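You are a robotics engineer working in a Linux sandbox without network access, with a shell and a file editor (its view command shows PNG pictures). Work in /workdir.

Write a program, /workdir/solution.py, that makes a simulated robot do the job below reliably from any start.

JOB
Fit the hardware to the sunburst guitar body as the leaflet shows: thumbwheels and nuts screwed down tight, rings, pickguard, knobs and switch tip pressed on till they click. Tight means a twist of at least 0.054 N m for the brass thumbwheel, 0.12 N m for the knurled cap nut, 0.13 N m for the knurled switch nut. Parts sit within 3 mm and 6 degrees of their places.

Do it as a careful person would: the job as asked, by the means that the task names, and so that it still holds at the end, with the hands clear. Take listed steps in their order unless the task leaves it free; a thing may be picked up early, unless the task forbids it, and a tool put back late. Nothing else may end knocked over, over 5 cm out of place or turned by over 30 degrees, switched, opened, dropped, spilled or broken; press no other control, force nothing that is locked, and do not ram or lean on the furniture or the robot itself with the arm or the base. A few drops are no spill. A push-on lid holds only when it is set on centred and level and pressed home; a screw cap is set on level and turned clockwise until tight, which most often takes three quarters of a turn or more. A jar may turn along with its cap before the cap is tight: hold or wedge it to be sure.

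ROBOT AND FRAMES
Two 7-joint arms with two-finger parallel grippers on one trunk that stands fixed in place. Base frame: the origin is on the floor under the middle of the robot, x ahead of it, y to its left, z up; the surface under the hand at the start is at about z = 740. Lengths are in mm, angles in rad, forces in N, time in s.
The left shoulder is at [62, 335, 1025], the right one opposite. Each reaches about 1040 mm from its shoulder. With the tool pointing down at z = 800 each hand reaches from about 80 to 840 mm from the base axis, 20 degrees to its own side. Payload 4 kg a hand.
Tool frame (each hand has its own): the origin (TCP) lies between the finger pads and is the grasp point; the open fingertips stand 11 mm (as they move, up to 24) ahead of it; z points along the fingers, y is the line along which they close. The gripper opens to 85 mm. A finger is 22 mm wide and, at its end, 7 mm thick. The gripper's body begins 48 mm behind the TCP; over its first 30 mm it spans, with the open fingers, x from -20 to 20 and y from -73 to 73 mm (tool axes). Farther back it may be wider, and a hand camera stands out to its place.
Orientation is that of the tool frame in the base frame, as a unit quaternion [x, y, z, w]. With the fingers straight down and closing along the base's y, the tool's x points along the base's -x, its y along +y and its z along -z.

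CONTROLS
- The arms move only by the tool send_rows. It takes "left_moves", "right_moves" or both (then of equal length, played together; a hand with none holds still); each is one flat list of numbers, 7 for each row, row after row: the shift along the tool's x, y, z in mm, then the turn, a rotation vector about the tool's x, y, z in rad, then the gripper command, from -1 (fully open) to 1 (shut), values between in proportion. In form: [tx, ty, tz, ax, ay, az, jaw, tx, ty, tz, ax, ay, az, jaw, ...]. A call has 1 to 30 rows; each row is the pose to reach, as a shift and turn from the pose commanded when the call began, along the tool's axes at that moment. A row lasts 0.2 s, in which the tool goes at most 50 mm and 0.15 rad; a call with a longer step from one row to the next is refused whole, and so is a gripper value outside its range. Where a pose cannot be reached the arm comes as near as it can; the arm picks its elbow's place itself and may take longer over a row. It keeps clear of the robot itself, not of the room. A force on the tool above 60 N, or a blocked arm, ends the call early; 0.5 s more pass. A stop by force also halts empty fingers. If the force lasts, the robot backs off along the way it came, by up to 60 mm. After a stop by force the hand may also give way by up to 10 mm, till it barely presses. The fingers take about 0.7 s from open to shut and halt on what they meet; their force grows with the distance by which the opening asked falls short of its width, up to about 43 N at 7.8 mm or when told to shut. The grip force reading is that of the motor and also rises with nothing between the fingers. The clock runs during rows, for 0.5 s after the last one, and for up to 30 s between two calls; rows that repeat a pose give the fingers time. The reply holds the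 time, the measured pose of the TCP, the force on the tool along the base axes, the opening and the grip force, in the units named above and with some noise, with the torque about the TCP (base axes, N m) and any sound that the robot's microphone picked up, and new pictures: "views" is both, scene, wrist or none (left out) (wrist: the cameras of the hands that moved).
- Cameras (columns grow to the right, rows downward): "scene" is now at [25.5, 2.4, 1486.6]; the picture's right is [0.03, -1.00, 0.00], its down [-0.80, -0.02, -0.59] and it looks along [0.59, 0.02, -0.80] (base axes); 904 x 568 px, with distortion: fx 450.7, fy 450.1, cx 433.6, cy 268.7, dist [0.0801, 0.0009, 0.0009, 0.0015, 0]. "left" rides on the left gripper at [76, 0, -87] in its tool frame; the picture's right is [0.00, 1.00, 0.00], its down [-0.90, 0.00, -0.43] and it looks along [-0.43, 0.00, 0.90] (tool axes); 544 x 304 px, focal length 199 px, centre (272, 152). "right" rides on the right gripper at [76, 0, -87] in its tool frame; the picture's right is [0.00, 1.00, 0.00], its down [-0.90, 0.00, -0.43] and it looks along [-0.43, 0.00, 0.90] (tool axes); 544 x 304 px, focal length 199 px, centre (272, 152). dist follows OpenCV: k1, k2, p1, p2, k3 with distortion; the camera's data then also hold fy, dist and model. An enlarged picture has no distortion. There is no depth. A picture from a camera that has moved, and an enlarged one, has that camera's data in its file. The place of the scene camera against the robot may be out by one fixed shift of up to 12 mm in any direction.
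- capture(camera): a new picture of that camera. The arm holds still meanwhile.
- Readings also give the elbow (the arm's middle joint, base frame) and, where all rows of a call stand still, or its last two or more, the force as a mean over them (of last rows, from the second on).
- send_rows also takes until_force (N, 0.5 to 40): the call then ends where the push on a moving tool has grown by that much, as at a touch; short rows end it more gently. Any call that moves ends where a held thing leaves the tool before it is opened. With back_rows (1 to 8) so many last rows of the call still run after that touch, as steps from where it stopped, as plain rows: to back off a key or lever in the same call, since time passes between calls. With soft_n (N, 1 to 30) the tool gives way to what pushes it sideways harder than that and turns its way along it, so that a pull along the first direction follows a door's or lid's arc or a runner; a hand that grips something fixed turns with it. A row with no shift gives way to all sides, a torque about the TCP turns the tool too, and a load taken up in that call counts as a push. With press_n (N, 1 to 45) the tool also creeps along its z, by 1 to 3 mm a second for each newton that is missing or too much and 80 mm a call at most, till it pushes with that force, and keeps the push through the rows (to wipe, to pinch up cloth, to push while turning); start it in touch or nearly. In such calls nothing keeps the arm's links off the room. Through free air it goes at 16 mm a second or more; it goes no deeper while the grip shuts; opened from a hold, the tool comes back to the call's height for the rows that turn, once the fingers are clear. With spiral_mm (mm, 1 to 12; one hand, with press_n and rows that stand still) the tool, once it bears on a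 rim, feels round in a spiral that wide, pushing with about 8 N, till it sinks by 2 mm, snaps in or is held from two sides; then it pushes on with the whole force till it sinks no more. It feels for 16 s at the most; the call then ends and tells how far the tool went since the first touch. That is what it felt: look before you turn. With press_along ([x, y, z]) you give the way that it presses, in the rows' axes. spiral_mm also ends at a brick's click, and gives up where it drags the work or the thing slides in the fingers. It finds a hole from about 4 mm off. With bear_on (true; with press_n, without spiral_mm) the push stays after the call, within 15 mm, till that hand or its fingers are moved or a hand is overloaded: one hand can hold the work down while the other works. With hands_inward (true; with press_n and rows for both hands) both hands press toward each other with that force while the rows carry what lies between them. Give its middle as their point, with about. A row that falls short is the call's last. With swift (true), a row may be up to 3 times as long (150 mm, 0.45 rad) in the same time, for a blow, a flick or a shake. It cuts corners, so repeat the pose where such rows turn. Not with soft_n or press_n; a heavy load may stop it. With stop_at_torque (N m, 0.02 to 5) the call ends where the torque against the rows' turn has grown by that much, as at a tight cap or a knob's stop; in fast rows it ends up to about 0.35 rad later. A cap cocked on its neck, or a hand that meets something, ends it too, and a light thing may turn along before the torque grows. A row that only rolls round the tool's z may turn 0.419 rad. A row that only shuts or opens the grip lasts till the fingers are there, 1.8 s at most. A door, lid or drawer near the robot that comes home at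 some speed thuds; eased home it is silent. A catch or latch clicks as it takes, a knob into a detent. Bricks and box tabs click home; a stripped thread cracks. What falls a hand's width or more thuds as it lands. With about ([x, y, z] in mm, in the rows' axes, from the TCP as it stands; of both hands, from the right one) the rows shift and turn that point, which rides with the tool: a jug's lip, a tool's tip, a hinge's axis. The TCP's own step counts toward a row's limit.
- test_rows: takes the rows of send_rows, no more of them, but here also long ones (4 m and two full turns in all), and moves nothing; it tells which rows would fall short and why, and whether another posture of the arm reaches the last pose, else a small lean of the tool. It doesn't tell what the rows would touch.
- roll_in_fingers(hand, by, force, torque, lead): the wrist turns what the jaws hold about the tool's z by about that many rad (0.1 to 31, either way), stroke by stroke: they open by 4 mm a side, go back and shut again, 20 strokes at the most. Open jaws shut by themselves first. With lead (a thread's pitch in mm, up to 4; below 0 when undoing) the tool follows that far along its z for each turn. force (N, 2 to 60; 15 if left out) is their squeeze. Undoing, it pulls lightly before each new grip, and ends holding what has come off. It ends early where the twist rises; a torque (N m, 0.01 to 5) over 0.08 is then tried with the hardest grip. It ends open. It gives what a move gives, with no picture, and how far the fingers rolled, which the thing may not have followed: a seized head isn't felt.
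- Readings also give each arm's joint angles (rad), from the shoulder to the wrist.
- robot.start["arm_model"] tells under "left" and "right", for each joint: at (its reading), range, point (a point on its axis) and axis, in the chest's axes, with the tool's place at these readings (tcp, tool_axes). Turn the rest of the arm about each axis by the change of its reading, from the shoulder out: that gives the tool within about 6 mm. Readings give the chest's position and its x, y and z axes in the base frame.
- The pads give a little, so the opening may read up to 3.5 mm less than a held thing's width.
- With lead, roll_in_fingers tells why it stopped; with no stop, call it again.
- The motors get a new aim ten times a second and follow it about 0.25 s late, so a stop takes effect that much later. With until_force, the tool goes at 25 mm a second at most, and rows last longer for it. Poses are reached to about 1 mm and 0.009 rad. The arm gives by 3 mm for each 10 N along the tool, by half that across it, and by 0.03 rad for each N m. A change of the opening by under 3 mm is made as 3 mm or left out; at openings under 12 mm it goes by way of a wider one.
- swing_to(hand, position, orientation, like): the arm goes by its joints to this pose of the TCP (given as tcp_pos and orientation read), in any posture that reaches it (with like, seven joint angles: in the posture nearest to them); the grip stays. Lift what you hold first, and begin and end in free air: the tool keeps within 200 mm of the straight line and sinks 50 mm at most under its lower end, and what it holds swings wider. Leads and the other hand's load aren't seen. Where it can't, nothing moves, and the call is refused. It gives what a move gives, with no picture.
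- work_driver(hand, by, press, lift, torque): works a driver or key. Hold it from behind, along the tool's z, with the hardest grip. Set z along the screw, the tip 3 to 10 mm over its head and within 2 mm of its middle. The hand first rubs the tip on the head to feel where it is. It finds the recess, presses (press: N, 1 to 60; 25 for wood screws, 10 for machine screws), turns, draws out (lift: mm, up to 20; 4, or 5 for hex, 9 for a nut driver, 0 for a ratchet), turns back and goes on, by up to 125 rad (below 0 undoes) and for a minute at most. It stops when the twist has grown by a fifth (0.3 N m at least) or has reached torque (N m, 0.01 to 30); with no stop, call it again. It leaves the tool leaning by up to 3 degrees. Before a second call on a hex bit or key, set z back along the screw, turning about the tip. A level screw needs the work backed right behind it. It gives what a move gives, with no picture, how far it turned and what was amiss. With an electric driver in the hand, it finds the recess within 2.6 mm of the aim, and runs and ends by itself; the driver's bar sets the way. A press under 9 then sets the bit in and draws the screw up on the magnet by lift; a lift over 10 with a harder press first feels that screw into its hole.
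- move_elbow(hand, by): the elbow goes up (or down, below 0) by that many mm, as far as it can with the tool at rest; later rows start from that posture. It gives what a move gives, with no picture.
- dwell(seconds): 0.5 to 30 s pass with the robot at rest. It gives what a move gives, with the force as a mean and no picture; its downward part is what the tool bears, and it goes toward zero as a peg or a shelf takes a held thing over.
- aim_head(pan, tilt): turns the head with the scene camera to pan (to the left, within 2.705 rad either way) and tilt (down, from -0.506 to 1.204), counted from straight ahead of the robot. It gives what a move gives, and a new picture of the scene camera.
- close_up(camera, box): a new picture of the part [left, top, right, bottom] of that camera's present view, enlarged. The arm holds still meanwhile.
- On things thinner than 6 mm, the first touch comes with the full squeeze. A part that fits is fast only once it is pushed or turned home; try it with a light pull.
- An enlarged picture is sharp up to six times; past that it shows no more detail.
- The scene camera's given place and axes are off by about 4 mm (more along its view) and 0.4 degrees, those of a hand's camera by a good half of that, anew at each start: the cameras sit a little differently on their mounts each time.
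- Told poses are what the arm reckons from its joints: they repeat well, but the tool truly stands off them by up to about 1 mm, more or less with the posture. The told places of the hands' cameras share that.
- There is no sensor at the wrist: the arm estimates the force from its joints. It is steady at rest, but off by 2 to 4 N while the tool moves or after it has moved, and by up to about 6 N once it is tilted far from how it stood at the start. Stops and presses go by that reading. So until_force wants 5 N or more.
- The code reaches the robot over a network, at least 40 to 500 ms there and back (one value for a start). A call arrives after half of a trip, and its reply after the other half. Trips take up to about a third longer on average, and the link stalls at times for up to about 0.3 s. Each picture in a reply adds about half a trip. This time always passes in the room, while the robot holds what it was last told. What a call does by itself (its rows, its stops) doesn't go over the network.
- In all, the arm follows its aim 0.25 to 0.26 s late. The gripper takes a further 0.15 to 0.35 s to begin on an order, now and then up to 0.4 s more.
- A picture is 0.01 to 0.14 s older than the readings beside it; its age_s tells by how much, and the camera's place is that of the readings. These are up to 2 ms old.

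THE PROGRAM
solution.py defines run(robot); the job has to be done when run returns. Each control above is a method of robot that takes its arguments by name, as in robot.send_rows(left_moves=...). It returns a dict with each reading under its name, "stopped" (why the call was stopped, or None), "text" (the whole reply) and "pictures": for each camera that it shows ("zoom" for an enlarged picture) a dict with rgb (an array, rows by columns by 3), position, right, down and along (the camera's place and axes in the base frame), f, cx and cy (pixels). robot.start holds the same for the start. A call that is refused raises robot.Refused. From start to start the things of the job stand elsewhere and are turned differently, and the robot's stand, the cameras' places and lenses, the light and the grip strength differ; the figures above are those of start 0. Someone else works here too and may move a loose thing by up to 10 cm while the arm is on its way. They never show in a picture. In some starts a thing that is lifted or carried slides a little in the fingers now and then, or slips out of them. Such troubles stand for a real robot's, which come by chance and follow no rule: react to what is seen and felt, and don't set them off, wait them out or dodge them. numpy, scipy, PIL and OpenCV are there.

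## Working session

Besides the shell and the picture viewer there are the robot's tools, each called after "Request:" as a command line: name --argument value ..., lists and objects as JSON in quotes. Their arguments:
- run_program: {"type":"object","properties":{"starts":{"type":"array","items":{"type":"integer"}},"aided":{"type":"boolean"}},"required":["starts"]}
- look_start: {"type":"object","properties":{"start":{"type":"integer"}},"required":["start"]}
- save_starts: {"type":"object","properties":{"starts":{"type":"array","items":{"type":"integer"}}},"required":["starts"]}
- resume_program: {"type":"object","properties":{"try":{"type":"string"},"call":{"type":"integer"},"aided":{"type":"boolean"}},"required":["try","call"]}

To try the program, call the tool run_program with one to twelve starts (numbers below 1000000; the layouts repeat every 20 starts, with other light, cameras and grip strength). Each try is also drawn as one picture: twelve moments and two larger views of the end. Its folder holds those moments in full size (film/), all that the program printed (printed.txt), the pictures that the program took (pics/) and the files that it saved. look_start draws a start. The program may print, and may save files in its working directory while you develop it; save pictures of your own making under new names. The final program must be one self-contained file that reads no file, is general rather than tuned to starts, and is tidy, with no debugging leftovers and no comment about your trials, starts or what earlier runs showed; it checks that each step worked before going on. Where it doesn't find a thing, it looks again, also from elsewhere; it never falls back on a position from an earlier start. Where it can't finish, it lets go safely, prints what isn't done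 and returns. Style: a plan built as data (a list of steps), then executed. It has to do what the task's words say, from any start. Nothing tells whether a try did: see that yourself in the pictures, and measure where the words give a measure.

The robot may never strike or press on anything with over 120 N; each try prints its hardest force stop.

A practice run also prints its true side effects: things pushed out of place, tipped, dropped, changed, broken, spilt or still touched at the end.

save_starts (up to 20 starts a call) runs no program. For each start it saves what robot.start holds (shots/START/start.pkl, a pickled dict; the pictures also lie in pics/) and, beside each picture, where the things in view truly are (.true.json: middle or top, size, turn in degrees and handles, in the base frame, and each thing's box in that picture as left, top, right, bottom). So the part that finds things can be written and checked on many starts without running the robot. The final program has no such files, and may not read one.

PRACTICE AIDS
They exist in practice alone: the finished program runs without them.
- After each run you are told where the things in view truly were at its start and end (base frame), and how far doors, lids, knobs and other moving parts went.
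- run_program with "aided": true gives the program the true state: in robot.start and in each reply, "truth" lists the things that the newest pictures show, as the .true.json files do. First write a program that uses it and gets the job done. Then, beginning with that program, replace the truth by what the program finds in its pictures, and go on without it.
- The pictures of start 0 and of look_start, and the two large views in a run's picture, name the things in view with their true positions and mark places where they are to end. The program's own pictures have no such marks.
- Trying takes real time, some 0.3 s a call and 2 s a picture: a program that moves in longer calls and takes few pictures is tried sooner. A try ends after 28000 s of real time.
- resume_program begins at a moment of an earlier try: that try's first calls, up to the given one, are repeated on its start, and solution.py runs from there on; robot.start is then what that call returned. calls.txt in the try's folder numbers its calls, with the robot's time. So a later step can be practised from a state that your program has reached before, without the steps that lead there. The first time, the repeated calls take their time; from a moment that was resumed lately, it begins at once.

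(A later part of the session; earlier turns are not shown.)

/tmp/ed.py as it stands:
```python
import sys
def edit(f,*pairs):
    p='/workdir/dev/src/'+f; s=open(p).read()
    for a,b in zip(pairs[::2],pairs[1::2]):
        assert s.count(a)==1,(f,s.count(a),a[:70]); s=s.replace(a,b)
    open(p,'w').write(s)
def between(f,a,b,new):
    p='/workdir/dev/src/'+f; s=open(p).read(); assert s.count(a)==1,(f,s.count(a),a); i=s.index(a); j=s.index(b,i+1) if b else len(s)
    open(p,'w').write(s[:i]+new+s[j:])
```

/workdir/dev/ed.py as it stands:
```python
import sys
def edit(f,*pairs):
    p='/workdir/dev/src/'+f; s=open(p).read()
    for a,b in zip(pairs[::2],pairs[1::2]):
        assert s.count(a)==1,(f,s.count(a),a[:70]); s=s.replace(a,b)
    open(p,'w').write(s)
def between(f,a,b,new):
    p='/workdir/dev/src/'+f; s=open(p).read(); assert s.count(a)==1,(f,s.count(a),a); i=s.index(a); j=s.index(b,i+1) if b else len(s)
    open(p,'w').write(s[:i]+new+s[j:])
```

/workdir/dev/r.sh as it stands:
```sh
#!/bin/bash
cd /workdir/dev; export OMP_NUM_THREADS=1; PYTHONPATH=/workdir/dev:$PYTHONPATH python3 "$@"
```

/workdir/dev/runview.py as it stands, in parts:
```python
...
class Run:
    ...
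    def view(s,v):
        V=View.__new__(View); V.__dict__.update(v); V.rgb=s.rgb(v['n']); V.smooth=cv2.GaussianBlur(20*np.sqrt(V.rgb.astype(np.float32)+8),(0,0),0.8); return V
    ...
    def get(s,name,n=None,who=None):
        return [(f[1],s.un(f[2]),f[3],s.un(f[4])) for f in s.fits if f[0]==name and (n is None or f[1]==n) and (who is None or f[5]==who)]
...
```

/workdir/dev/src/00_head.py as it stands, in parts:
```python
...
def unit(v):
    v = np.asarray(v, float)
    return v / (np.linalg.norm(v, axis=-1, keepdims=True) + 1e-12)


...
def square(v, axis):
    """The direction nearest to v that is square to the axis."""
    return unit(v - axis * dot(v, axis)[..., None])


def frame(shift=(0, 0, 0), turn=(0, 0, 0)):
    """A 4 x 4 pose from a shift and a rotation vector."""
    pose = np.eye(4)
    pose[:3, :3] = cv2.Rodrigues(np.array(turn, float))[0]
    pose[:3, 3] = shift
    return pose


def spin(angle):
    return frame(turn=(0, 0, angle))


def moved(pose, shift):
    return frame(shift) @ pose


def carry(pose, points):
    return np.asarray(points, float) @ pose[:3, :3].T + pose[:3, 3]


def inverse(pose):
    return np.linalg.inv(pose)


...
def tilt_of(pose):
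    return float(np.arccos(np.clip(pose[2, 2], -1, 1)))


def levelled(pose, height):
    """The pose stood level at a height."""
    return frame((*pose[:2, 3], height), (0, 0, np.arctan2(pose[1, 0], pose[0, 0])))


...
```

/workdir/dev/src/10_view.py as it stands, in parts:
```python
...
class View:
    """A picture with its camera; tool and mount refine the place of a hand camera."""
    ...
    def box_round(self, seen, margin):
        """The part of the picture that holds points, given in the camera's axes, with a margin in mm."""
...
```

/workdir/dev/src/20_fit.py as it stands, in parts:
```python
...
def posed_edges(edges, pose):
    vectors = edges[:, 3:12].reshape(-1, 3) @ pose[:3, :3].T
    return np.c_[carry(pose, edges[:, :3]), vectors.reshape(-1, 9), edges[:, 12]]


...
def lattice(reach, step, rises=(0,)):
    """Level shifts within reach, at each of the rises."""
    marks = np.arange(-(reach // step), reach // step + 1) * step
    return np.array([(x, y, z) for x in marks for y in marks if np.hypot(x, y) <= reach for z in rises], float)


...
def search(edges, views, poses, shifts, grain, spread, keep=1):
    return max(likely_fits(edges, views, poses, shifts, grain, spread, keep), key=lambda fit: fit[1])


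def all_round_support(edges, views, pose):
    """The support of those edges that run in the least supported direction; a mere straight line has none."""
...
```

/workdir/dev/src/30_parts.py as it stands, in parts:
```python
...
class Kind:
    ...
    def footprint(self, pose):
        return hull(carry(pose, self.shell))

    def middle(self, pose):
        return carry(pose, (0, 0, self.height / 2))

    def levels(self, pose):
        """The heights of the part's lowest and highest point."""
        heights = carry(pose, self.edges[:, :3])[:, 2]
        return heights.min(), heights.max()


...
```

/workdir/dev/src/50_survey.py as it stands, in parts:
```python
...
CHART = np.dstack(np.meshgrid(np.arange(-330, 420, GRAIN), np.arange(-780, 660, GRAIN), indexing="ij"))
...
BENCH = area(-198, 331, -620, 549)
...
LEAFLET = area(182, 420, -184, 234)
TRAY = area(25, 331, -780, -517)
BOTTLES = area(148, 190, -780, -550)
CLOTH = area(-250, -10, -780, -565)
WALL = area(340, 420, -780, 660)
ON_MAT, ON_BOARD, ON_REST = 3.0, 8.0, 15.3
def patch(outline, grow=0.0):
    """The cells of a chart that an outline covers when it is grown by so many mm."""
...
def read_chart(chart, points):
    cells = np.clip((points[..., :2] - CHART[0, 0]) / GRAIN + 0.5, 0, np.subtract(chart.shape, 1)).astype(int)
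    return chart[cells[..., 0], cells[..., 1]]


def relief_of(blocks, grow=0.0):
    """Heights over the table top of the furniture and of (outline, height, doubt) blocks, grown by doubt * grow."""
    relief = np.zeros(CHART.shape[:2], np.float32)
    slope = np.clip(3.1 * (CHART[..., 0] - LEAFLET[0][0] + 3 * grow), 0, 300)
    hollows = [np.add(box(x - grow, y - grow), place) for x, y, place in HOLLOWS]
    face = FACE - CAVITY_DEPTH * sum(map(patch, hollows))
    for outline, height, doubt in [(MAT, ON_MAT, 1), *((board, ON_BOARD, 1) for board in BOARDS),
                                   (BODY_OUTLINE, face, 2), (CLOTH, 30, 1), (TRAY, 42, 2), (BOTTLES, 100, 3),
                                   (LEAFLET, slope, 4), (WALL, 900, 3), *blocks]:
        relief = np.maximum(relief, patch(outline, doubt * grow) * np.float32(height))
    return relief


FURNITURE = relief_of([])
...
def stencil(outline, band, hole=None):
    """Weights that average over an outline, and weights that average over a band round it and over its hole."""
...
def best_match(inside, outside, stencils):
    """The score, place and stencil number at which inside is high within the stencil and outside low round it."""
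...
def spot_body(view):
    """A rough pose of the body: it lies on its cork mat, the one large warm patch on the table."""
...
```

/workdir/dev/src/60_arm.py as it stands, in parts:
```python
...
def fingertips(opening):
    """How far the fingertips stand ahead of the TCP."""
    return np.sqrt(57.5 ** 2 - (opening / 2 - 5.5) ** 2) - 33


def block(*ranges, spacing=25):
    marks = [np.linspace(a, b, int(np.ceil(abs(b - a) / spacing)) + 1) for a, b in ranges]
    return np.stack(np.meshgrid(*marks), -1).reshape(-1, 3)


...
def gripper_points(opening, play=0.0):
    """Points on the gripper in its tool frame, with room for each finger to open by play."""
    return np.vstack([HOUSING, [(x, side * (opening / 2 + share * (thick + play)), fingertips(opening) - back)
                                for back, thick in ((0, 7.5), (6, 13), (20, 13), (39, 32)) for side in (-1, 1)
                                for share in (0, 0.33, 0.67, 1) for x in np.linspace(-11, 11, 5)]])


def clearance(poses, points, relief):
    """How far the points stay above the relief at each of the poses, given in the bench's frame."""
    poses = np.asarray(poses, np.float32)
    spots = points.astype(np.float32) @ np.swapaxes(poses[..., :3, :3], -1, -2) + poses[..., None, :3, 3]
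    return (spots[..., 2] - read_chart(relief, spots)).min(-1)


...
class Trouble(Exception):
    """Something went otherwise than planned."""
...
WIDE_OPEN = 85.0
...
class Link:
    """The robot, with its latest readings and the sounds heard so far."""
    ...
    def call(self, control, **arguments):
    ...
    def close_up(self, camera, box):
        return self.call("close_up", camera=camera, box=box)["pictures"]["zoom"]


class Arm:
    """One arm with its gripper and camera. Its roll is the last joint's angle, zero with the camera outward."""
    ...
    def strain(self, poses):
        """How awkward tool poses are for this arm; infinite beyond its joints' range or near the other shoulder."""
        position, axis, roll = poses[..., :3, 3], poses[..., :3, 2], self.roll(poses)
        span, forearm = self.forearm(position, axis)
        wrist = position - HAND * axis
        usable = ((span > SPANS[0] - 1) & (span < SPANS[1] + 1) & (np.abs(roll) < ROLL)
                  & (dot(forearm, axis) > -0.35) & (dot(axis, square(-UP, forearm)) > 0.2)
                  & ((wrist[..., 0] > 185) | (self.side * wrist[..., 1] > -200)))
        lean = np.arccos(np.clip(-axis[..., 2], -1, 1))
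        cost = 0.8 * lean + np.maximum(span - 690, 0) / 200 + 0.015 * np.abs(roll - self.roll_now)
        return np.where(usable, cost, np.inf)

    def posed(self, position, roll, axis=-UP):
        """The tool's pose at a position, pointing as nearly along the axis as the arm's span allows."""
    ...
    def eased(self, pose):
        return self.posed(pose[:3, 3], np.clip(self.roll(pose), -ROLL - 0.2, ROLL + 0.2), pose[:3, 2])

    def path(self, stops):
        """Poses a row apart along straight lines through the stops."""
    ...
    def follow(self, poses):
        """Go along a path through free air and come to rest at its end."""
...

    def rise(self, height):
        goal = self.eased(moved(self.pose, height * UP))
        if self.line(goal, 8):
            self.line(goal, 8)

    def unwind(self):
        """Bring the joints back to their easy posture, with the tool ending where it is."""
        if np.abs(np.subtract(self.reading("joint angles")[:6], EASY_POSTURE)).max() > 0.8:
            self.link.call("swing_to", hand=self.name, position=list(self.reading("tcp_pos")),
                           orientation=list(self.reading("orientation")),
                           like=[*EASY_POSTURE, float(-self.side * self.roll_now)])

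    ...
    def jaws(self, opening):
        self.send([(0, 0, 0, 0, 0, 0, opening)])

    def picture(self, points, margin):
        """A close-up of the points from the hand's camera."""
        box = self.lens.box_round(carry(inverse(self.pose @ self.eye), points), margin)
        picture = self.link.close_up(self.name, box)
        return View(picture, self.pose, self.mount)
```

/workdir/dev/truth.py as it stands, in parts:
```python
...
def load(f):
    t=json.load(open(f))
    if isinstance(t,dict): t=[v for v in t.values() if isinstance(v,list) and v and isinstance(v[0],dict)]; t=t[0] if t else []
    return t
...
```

```bash
cd /workdir/dev; cat > src/70_grasp.py <<'EOF'


# ---------------------------------------------------------------- choosing grips

ACROSS = spin(np.pi / 2) @ POINT_DOWN
PITCHES = np.radians([0, *(sign * a for a in (6, 12, 18, 25, 35, 45, 55, 65, 78, 90) for sign in (-1, 1))])
PLAYS = {4.5: 0.0, 2.2: 0.3}  # room beside a part for each open finger, with what it costs
PAD_INSET = 1.8  # the pads begin this far behind the fingertips
PARTING = 2.5
HOVER = 45.0
DROP = 3.0  # how far the fingertips may stand out under a part that is laid down

# A hold is a pair of faces on a part, either side of the x of its middle. The fingers may go depth under that middle.
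Hold = namedtuple("Hold", "middle width tall depth reach cost")
LESSER_HOLDS = {BRIDGE: [Hold(frame((0, 0, 11.1)), 5.3, 4.2, 1.9, 10, 0.3)],
                RING: [Hold(frame((21.6, 0, 4)), 3.75, 8, np.inf, 10, 0.3)]}

Grip = namedtuple("Grip", "cost arm grasp width play pick goal")
NO_GRIP = Grip(np.inf, *[None] * 6)


def holds(kind, upset):
    reach = 40 if kind in (TAIL, BRIDGE) else 20
    main = Hold(frame((0, 0, kind.waist.mean())), kind.width, np.ptp(kind.waist), np.inf, reach, 0)
    flat_sides = Hold(frame((0, 0, kind.height / 2), (0, np.pi / 2, 0)), kind.height, kind.width, np.inf, 20, 0)
    return [main, *([flat_sides] * (not kind.round) if upset else LESSER_HOLDS.get(kind, []))]


@lru_cache(maxsize=None)
def grasps(kind, upset):
    """The ways to hold a part: costs, widths and tool poses in its frame; then costs and poses for each sideways lean.

    A long part may be taken with the tool leaning sideways, as it rights itself between the pads.
    An upset part is approached from all round.
    """
    sides = [np.eye(4)] if len(kind.turns) > 1 else [np.eye(4), spin(np.pi)]
    leans = np.array([0] if kind.round else [0, -0.1, 0.1, -0.2, 0.2, -0.3, 0.3])
    pitches = np.radians(np.arange(-180, 180, 10)) if upset else PITCHES
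    ways = []
    for hold in holds(kind, upset):
        tip, level = fingertips(hold.width), hold.tall / 2
        rolls = hold.middle @ np.array([frame(turn=(0, lean, 0)) for lean in leans]) @ inverse(hold.middle)
        heights = np.linspace(-level - 6, level, 120)
        shifts = ([(0, x) for x in np.arange(-10, 11, 5 if upset else 2.5)] if kind.round
                  else [(y, 0) for y in range(-hold.reach, hold.reach + 1, 20 if upset else 10)])
        depths = level - 0.25 + np.arange(-12, 12, 2 if upset else 0.75)
        for pitch, (along, aside), depth, side in product(pitches, shifts, depths[(depths > -7) & (depths < 9)], sides):
            grasp = frame((0, along, 0), (pitch, 0, 0)) @ ACROSS @ frame((aside, 0, depth - tip)) @ side
            x, _, z = carry(inverse(grasp), (0, along, 0) + heights[:, None] * UP).T
            held = ((np.abs(x) < 10.8) & (z < tip - PAD_INSET)) * (hold.tall + 6) / len(heights)
            cover, deep = (held[heights >= -level - beyond].sum() for beyond in (0, 1))
            if cover > 0.7 and -carry(grasp, [(-11, 0, tip), (11, 0, tip)])[:, 2].min() < hold.depth:
                cost = (hold.cost + 2 / min(deep, 10) - 2 / min(hold.tall + 1, 10) + 0.2 * abs(np.sin(pitch))
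                        + 0.002 * aside ** 2 + 0.3 * (abs(aside) > 8) + 0.012 * abs(along) + 0.003 * abs(depth))
                both_hold = np.abs(leans) * hold.width / 2 <= max(held.sum() - 1, 0)
                grasp = hold.middle @ grasp
                ways.append((cost, hold.width, grasp, np.where(both_hold, 2 * np.abs(leans), np.inf), rolls @ grasp))
    return tuple(np.array(column) for column in zip(*ways))


def lifted(tools, height):
    """Tool poses drawn back upward, in the plane of the pads."""
    tools = np.array(tools)
    tools[..., :3, 3] += height * square(UP, tools[..., :3, 1])
    return tools


def crowding(poses, points, reliefs):
    """What it costs that the gripper comes near things at these poses; infinite where it would touch them."""
    close, roomy = (clearance(poses, points, relief) for relief in reliefs)
    free = (close > 0.2) & (clearance(lifted(poses, HOVER), points, reliefs[0]) > 3)
    return np.where(free, 0.06 * np.maximum(2.5 - close, 0) ** 2 + 0.2 * (roomy < 0), np.inf)


def likeness(poses, other):
    """Which of the tool poses are much the same as the other."""
    near = np.linalg.norm(poses[..., :3, 3] - other[:3, 3], axis=-1) < 12
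    return near & ((poses[..., :3, :3] * other[:3, :3]).sum((-1, -2)) > 2.9)


def best_grip(part, goals, penalties, arms, bench, reliefs, failed, limit, upset):
    """The easiest way for one hand to take a part to one of the goals. Picks like the failed ones cost more."""
    costs, widths, ways, extras, leaned = grasps(part.kind, upset)
    picks = np.concatenate([part.pose @ turn @ leaned for turn in part.kind.turns], 1)
    places = goals @ ways[:, None]
    extras = np.tile(extras, len(part.kind.turns)) + sum(0.4 * likeness(picks, pick) for pick in failed)
    best = NO_GRIP._replace(cost=limit)
    for arm in arms:
        taking, leaving = arm.strain(bench @ picks) + extras, arm.strain(bench @ places) + penalties
        bounds = costs + taking.min(1) + leaving.min(1)
        for i in np.argsort(bounds):
            if bounds[i] >= best.cost:
                break
            take, leave = np.array([costs[i] + taking[i] + extra for extra in PLAYS.values()]), leaving[i]
            for row, play in zip(take, PLAYS):
                hopeful = row + leave.min() < best.cost
                row[hopeful] += crowding(picks[i, hopeful], gripper_points(widths[i], play), reliefs)
                row[~hopeful] = np.inf
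            hopeful = take.min() + leave < best.cost
            leave[hopeful] += crowding(places[i, hopeful], gripper_points(widths[i], PARTING), reliefs)
            if take.min() + leave.min() < best.cost:
                row, column = np.unravel_index(take.argmin(), take.shape)
                best = Grip(take.min() + leave.min(), arm, ways[i], widths[i], list(PLAYS)[row], picks[i, column],
                            goals[leave.argmin()])
    return best if best.arm else NO_GRIP


def stages(kind, arms, bench, relief):
    """Level poses on free, flat spots near to both arms, where a part can be laid down and taken anew."""
    spots = carry(bench, np.dstack([CHART, 0 * relief]))
    far = np.max([np.linalg.norm(spots - arm.shoulder, axis=2) for arm in arms], 0) / 100
    busy = (relief > ON_BOARD) | ~patch(BENCH)
    for heading in [0] if kind.round else np.arange(8 // len(kind.turns)) * np.pi / 4:
        for level in (ON_MAT, ON_BOARD):
            flat = cv2.erode(np.float32(relief == level), np.ones((7, 7)))
            score, place, _ = best_match(200 * flat - far, 50 * busy, [stencil(kind.footprint(spin(heading)), 28)])
            if score > 185:
                yield frame((*place, level), (0, 0, heading))


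def tumbles(kind, stage):
    """Poses on an edge from which a part falls onto the stage, or at least onto a side, with their penalties."""
    poses, penalties = [stage], [0.0]
    for bearing in np.arange(0, 6.2, np.pi / (6 if kind.round else 2)):
        way = spin(bearing)[:3, 0]
        extent = (kind.shell @ way).max()
        for tilt in np.radians(np.arange(10, 91, 8)):
            pose = stage @ frame(extent * way, tilt * np.cross(UP, way)) @ frame(-extent * way)
            for turn in [spin(bearing + k * np.pi / 2) for k in (-1, 1)] if kind.round else [np.eye(4)]:
                poses.append(pose @ turn)
                penalties.append(2 * tilt + 2 * (tilt > 0.85 * np.arctan(2 * extent / kind.height)))
    upright = [stage @ turn for turn in kind.turns[1:]]
    return np.array(upright + poses), np.r_[np.zeros(len(upright)), penalties]
EOF
python3 - <<'EOF'
from ed import *
edit('50_survey.py',
'''def relief_of(blocks, grow=0.0):
    """Heights over the table top of the furniture and of (outline, height, doubt) blocks, grown by doubt * grow."""
''','''def shifted(outline, pose):
    return outline @ pose[:2, :2].T + pose[:2, 3]


def relief_of(blocks, grow=0.0, body=np.eye(4)):
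    """Heights of the furniture, the body and (outline, height, doubt) blocks, each grown by doubt * grow."""
''',
'hollows = [np.add(box(x - grow, y - grow), place) for x, y, place in HOLLOWS]','hollows = [shifted(np.add(box(x - grow, y - grow), place), body) for x, y, place in HOLLOWS]',
'''(BODY_OUTLINE, face, 2), (CLOTH, 30, 1), (TRAY, 42, 2), (BOTTLES, 100, 3),
                                   (LEAFLET, slope, 4), (WALL, 900, 3), *blocks]:''','''(shifted(BODY_OUTLINE, body), face, 2), (CLOTH, 30, 1), (TRAY, 42, 2),
                                   (BOTTLES, 100, 3), (LEAFLET, slope, 4), (WALL, 900, 3), *blocks]:''')
edit('60_arm.py','cost = 0.8 * lean + np.maximum','cost = 0.6 * lean + 0.35 * lean ** 2 + np.maximum',
'''    def rise(self, height):
        goal = self.eased(moved(self.pose, height * UP))
''','''    def rise(self, height):
        goal = self.eased(lifted(self.pose, height))
''',
'''def clearance(poses, points, relief):''','''def lifted(tools, height):
    """Tool poses drawn back upward, in the plane of the pads."""
    tools = np.array(tools)
    tools[..., :3, 3] += height * square(UP, tools[..., :3, 1])
    return tools


def clearance(poses, points, relief):''')
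between('70_grasp.py','def lifted(tools','def crowding','')
EOF
cat > src/80_cell.py <<'EOF'


# ---------------------------------------------------------------- moving and looking round the bench

class Cell:
    """Both arms at the bench, with what is known of the things on it.

    The poses of the body and of loose parts are in the bench's frame, those of fitted parts in the body's.
    """

    def __init__(self, robot):
        self.link = Link(robot)
        self.arms = [Arm(self.link, "left"), Arm(self.link, "right")]
        self.scene = View(robot.start["pictures"]["scene"])
        self.bench = self.bench_in_scene = self.earlier_views = self.busy_arm = None
        self.body = np.eye(4)
        self.loose, self.fitted, self.on_rests = [], [], []

    def fitted_blocks(self, body):
        return [(kind.footprint(body @ pose), kind.levels(pose)[1], 0.5) for kind, pose in self.fitted]

    def reliefs(self, margins=(1.5, 5)):
        """The heights of all things on the bench, grown by a close and by a roomy margin."""
        blocks = self.fitted_blocks(self.body)
        blocks += [(shifted(np.add(box(1.5, 1.5), place), self.body), edges[:, 2].max(), 1)
                   for place, edges in UPRIGHTS.items()]
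        blocks += [(kind.footprint(pose), kind.levels(pose)[1] + 5, 2.5) for kind, pose in self.loose]
        blocks += [(kind.footprint(pose), kind.levels(pose)[0], 1) for kind, pose in self.on_rests]
        return [relief_of(blocks, grow, self.body) for grow in margins]

    def landmarks(self):
        """The edges that show on the body as far as it is fitted, in its own frame."""
        edges = np.vstack([BODY_EDGES, *(posed_edges(kind.edges, pose) for kind, pose in self.fitted)])
        return edges[edges[:, 2] > read_chart(relief_of(self.fitted_blocks(np.eye(4))), edges) - 0.3]

    def headroom(self, arm, poses, relief):
        points = gripper_points(arm.opening)
        if arm.load:
            points = np.vstack([points, carry(arm.load.pose, arm.load.kind.shell[::3])])
        return clearance(inverse(self.bench) @ np.array(poses), points, relief)

    def take_over(self, arm):
        """Make this the one arm at work."""
        if self.busy_arm not in (None, arm):
            self.park(self.busy_arm)
        self.busy_arm = arm

    def travel(self, arm, goal):
        """Go to a pose, straight if the way is free, else higher up and farther from the leaflet."""
        self.take_over(arm)
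        reliefs = self.reliefs()

        def aside(pose, height, limit):
            x, y, z = carry(inverse(self.bench), pose[:3, 3])
            return arm.posed(carry(self.bench, (min(x, limit), y, max(z, height))), arm.roll(pose), pose[:3, 2])

        if self.headroom(arm, [goal], reliefs[0])[0] < 1:
            raise Trouble(f"no room for the {arm.name} hand")
        for detour in [None, (120, np.inf), (120, 90), (200, 90), (120, 20), (260, 20)]:
            poses = arm.path([aside(end, *detour) for end in (arm.pose, goal) if detour] + [goal])
            rooms = [self.headroom(arm, [arm.pose, *poses], relief) for relief in reliefs]
            if all(room.min() > min(12, room[0], room[-1]) - 1 for room in rooms):
                return arm.follow(poses)
        raise Trouble(f"no free way for the {arm.name} arm")

    def park(self, arm):
        goal = arm.posed(np.array([380.0, 520 * arm.side, 1050]), np.clip(arm.roll_now, -2.3, 2.3))
        if self.bench is None:
            arm.follow(arm.path([goal]))
        else:
            self.travel(arm, goal)
        arm.unwind()
        self.busy_arm = None

    def handiest(self, pose):
        """The arm that has to lean least to point down at a pose; the one at work if there is little in it."""
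        above = carry(self.bench, pose[:3, 3] + 30 * UP)
        return min(self.arms, key=lambda arm: tilt_of(arm.posed(above, 0) @ POINT_DOWN)
                   + np.linalg.norm(above - arm.shoulder) / 1e5 - 0.01 * (arm is self.busy_arm))

    def look(self, arm, points, margin, anew=False):
        """Two close-ups of points on the bench, from either side with the empty hand; anew, from other sides."""
        points = carry(self.bench, points)
        place, relief = points.mean(0), self.reliefs()[1]
        roll, apart = (arm.roll_now - np.copysign(1.6, arm.roll_now), 75) if anew else (arm.roll_now, 45)
        if arm.opening < WIDE_OPEN:
            arm.jaws(WIDE_OPEN)
        ways = product((0, 0.25, 0.5, 0.8), np.arange(8) * np.pi / 4, np.linspace(-2.4, 2.4, 13), (110, 170))
        for lean, bearing, turn, back in sorted(ways, key=lambda w: w[0] + 0.1 * abs(w[2] - roll) + w[3] / 150):
            axis = arm.posed(place + 100 * UP, turn, unit(lean * spin(bearing)[:3, 0] - UP))[:3, 2]
            centre = arm.posed(place - back * axis, turn, axis)
            stops = np.array([arm.eased(centre @ frame((-15, y, 0))) for y in (-apart, apart)])
            sight = np.vstack([np.linspace(place, carry(stop, CAMERA_AT), 30)[2:] for stop in stops])
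            if (np.isfinite(arm.strain(stops)).all() and self.headroom(arm, stops, relief).min() > 12
                    and clearance(inverse(self.bench), sight, FURNITURE) > 0):
                return self.pictures_from(arm, stops, points, margin)
        raise Trouble("no room to look")

    def pictures_from(self, arm, stops, points, margin):
        views = []
        for stop in sorted(stops, key=lambda stop: gap(stop, arm.pose)[0]):
            self.travel(arm, stop)
            views.append(arm.picture(points, margin))
        return views

    def scene_views(self):
        """The left and the right half of the bench from the scene camera, with the arms out of the way."""
        if self.busy_arm:
            self.park(self.busy_arm)
        seen = inverse(self.scene.camera) @ self.bench_in_scene
        halves = [carry(seen, block((-190, 300), ys, (0, 40))) for ys in ((0, 540), (-560, 0))]
        return [View(self.link.close_up("scene", self.scene.box_round(half, 55))) for half in halves]

    def hand_views(self):
        """The left and the right half of the bench from the hands' cameras."""
        views = []
        for arm in self.arms:
            above = arm.posed(carry(self.bench, (70, 290 * arm.side, 380)), 0)
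            views += self.pictures_from(arm, [above], carry(self.bench, [(70, 290 * arm.side, 0)]), 1000)
        return views

    def find_body(self):
        """Find the body with the scene camera, turning the head if need be."""
        for aim in [None, (0.0, 0.9), (0.3, 0.8), (-0.3, 0.8)]:
            if aim:
                self.scene = View(self.link.call("aim_head", pan=aim[0], tilt=aim[1])["pictures"]["scene"])
            whole = View(self.link.close_up("scene", [0, 0, *self.scene.rgb.shape[1::-1]]))
            self.bench_in_scene = rough = spot_body(whole)
            self.earlier_views = self.scene_views()
            guesses = [moved(rough, rise * UP) @ spin(turn) for rise in (-12, -4, 4, 12) for turn in (-0.05, 0, 0.05)]
            self.bench_in_scene, support = search(BODY_EDGES, self.earlier_views, guesses, lattice(36, 1.5), 1.3,
                                                  [3, 3, 6, 0.007, 0.007, 0.02], keep=4)
            if support > 0.55:
                self.bench = levelled(self.bench_in_scene, TABLE)
                return
        raise Trouble("the guitar body was not found")

    def calibrate(self, arm):
        """Measure how the hand's camera sits, and where exactly the body lies."""
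        for x in (-20, -45, 5):
            spots = [(x - 15, 140, FACE), (x, 30, FACE), (x + 25, -70, FACE)][::arm.side]
            views = []
            for spot, roll in zip(carry(self.bench, spots), np.copysign(1, arm.roll_now) * np.array([2.4, 0.3, -1.8])):
                views += self.pictures_from(arm, [arm.posed(spot + 75 * UP, roll)], spot[None], 105)
            mount, bench, support = calibrate(views, self.bench)
            if support > 0.6:
                arm.mount, self.bench = mount, bench
                return
        raise Trouble(f"the {arm.name} hand's camera does not make out the body")

    def follow_body(self):
        """Measure anew where the body lies, as the work may have dragged it over its mat."""
        marks = self.landmarks()
        views = self.look(self.handiest(self.body), carry(self.body, marks[:, :3]), 10)
        guesses = [self.bench @ self.body @ spin(turn) for turn in np.arange(-0.08, 0.09, 0.01)]
        pose, support = search(marks, views, guesses, lattice(20, 1.2), 0.9, [2, 2, 1, 1e-4, 1e-4, 0.01], keep=3)
        if support > 0.45:
            self.body = levelled(inverse(self.bench) @ pose, 0)
EOF
```

```text
(no output)
```

```bash
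cd /workdir/dev; cat > /tmp/h.py <<'EOF'
from runview import *
import collections
out=collections.defaultdict(list)
names={len(k.edges):k for k in PLAINEST_FIRST}
for s in (1,2,3,5,8,11,13,15,17,19):
    R=Run(f'019_start{s}')
    for f in R.fits:
        if f[0]=='search' and f[5]=='pick':
            k=names.get(len(f[2][0])); v=R.view(f[2][1][0])
            if k is None: continue
            a=all_round_support(k.edges,[v],f[4][0])
            d=np.array([30,25,0]); p2,s2=search(k.edges,[v],[moved(f[4][0],d*(0.5 if k.round else 0.6))],lattice(4,0.6),0.6,[0.7,0.7,0.3,0.005,0.005,k.yaw/5])
            out[k.name].append((f[4][1],a,s2,all_round_support(k.edges,[v],p2)))
for k,v in out.items():
    v=np.array(v); print(k,len(v),'plain',np.sort(v[:,0])[:3],'round',np.sort(v[:,1])[:3],'| false plain',np.sort(v[:,2])[-2:],'round',np.sort(v[:,3])[-2:])
EOF
./r.sh /tmp/h.py
```

```text
thumbwheel 21 plain [0.61 0.66 0.66] round [0.57 0.61 0.61] | false plain [0.13 0.14] round [0.09 0.1 ]
tailpiece 10 plain [0.71 0.75 0.75] round [0.68 0.7  0.71] | false plain [0.36 0.49] round [0.17 0.18]
bridge 12 plain [0.7  0.71 0.73] round [0.67 0.68 0.69] | false plain [0.32 0.33] round [0.2  0.24]
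cap nut 21 plain [0.41 0.45 0.46] round [0.34 0.38 0.39] | false plain [0.15 0.15] round [0.09 0.09]
pickup 20 plain [0.54 0.61 0.65] round [0.49 0.51 0.55] | false plain [0.52 0.53] round [0.26 0.33]
pickup ring 20 plain [0.75 0.77 0.79] round [0.67 0.68 0.71] | false plain [0.36 0.6 ] round [0.15 0.17]
black knob 29 plain [0.6  0.61 0.62] round [0.51 0.57 0.58] | false plain [0.17 0.17] round [0.11 0.13]
switch washer 17 plain [0.2  0.23 0.23] round [0.08 0.1  0.12] | false plain [0.18 0.18] round [0.13 0.15]
switch nut 4 plain [0.64 0.67 0.7 ] round [0.52 0.56 0.61] | false plain [0.12 0.14] round [0.06 0.09]
switch tip 29 plain [0.28 0.29 0.3 ] round [0.21 0.24 0.25] | false plain [0.24 0.26] round [0.18 0.19]
```

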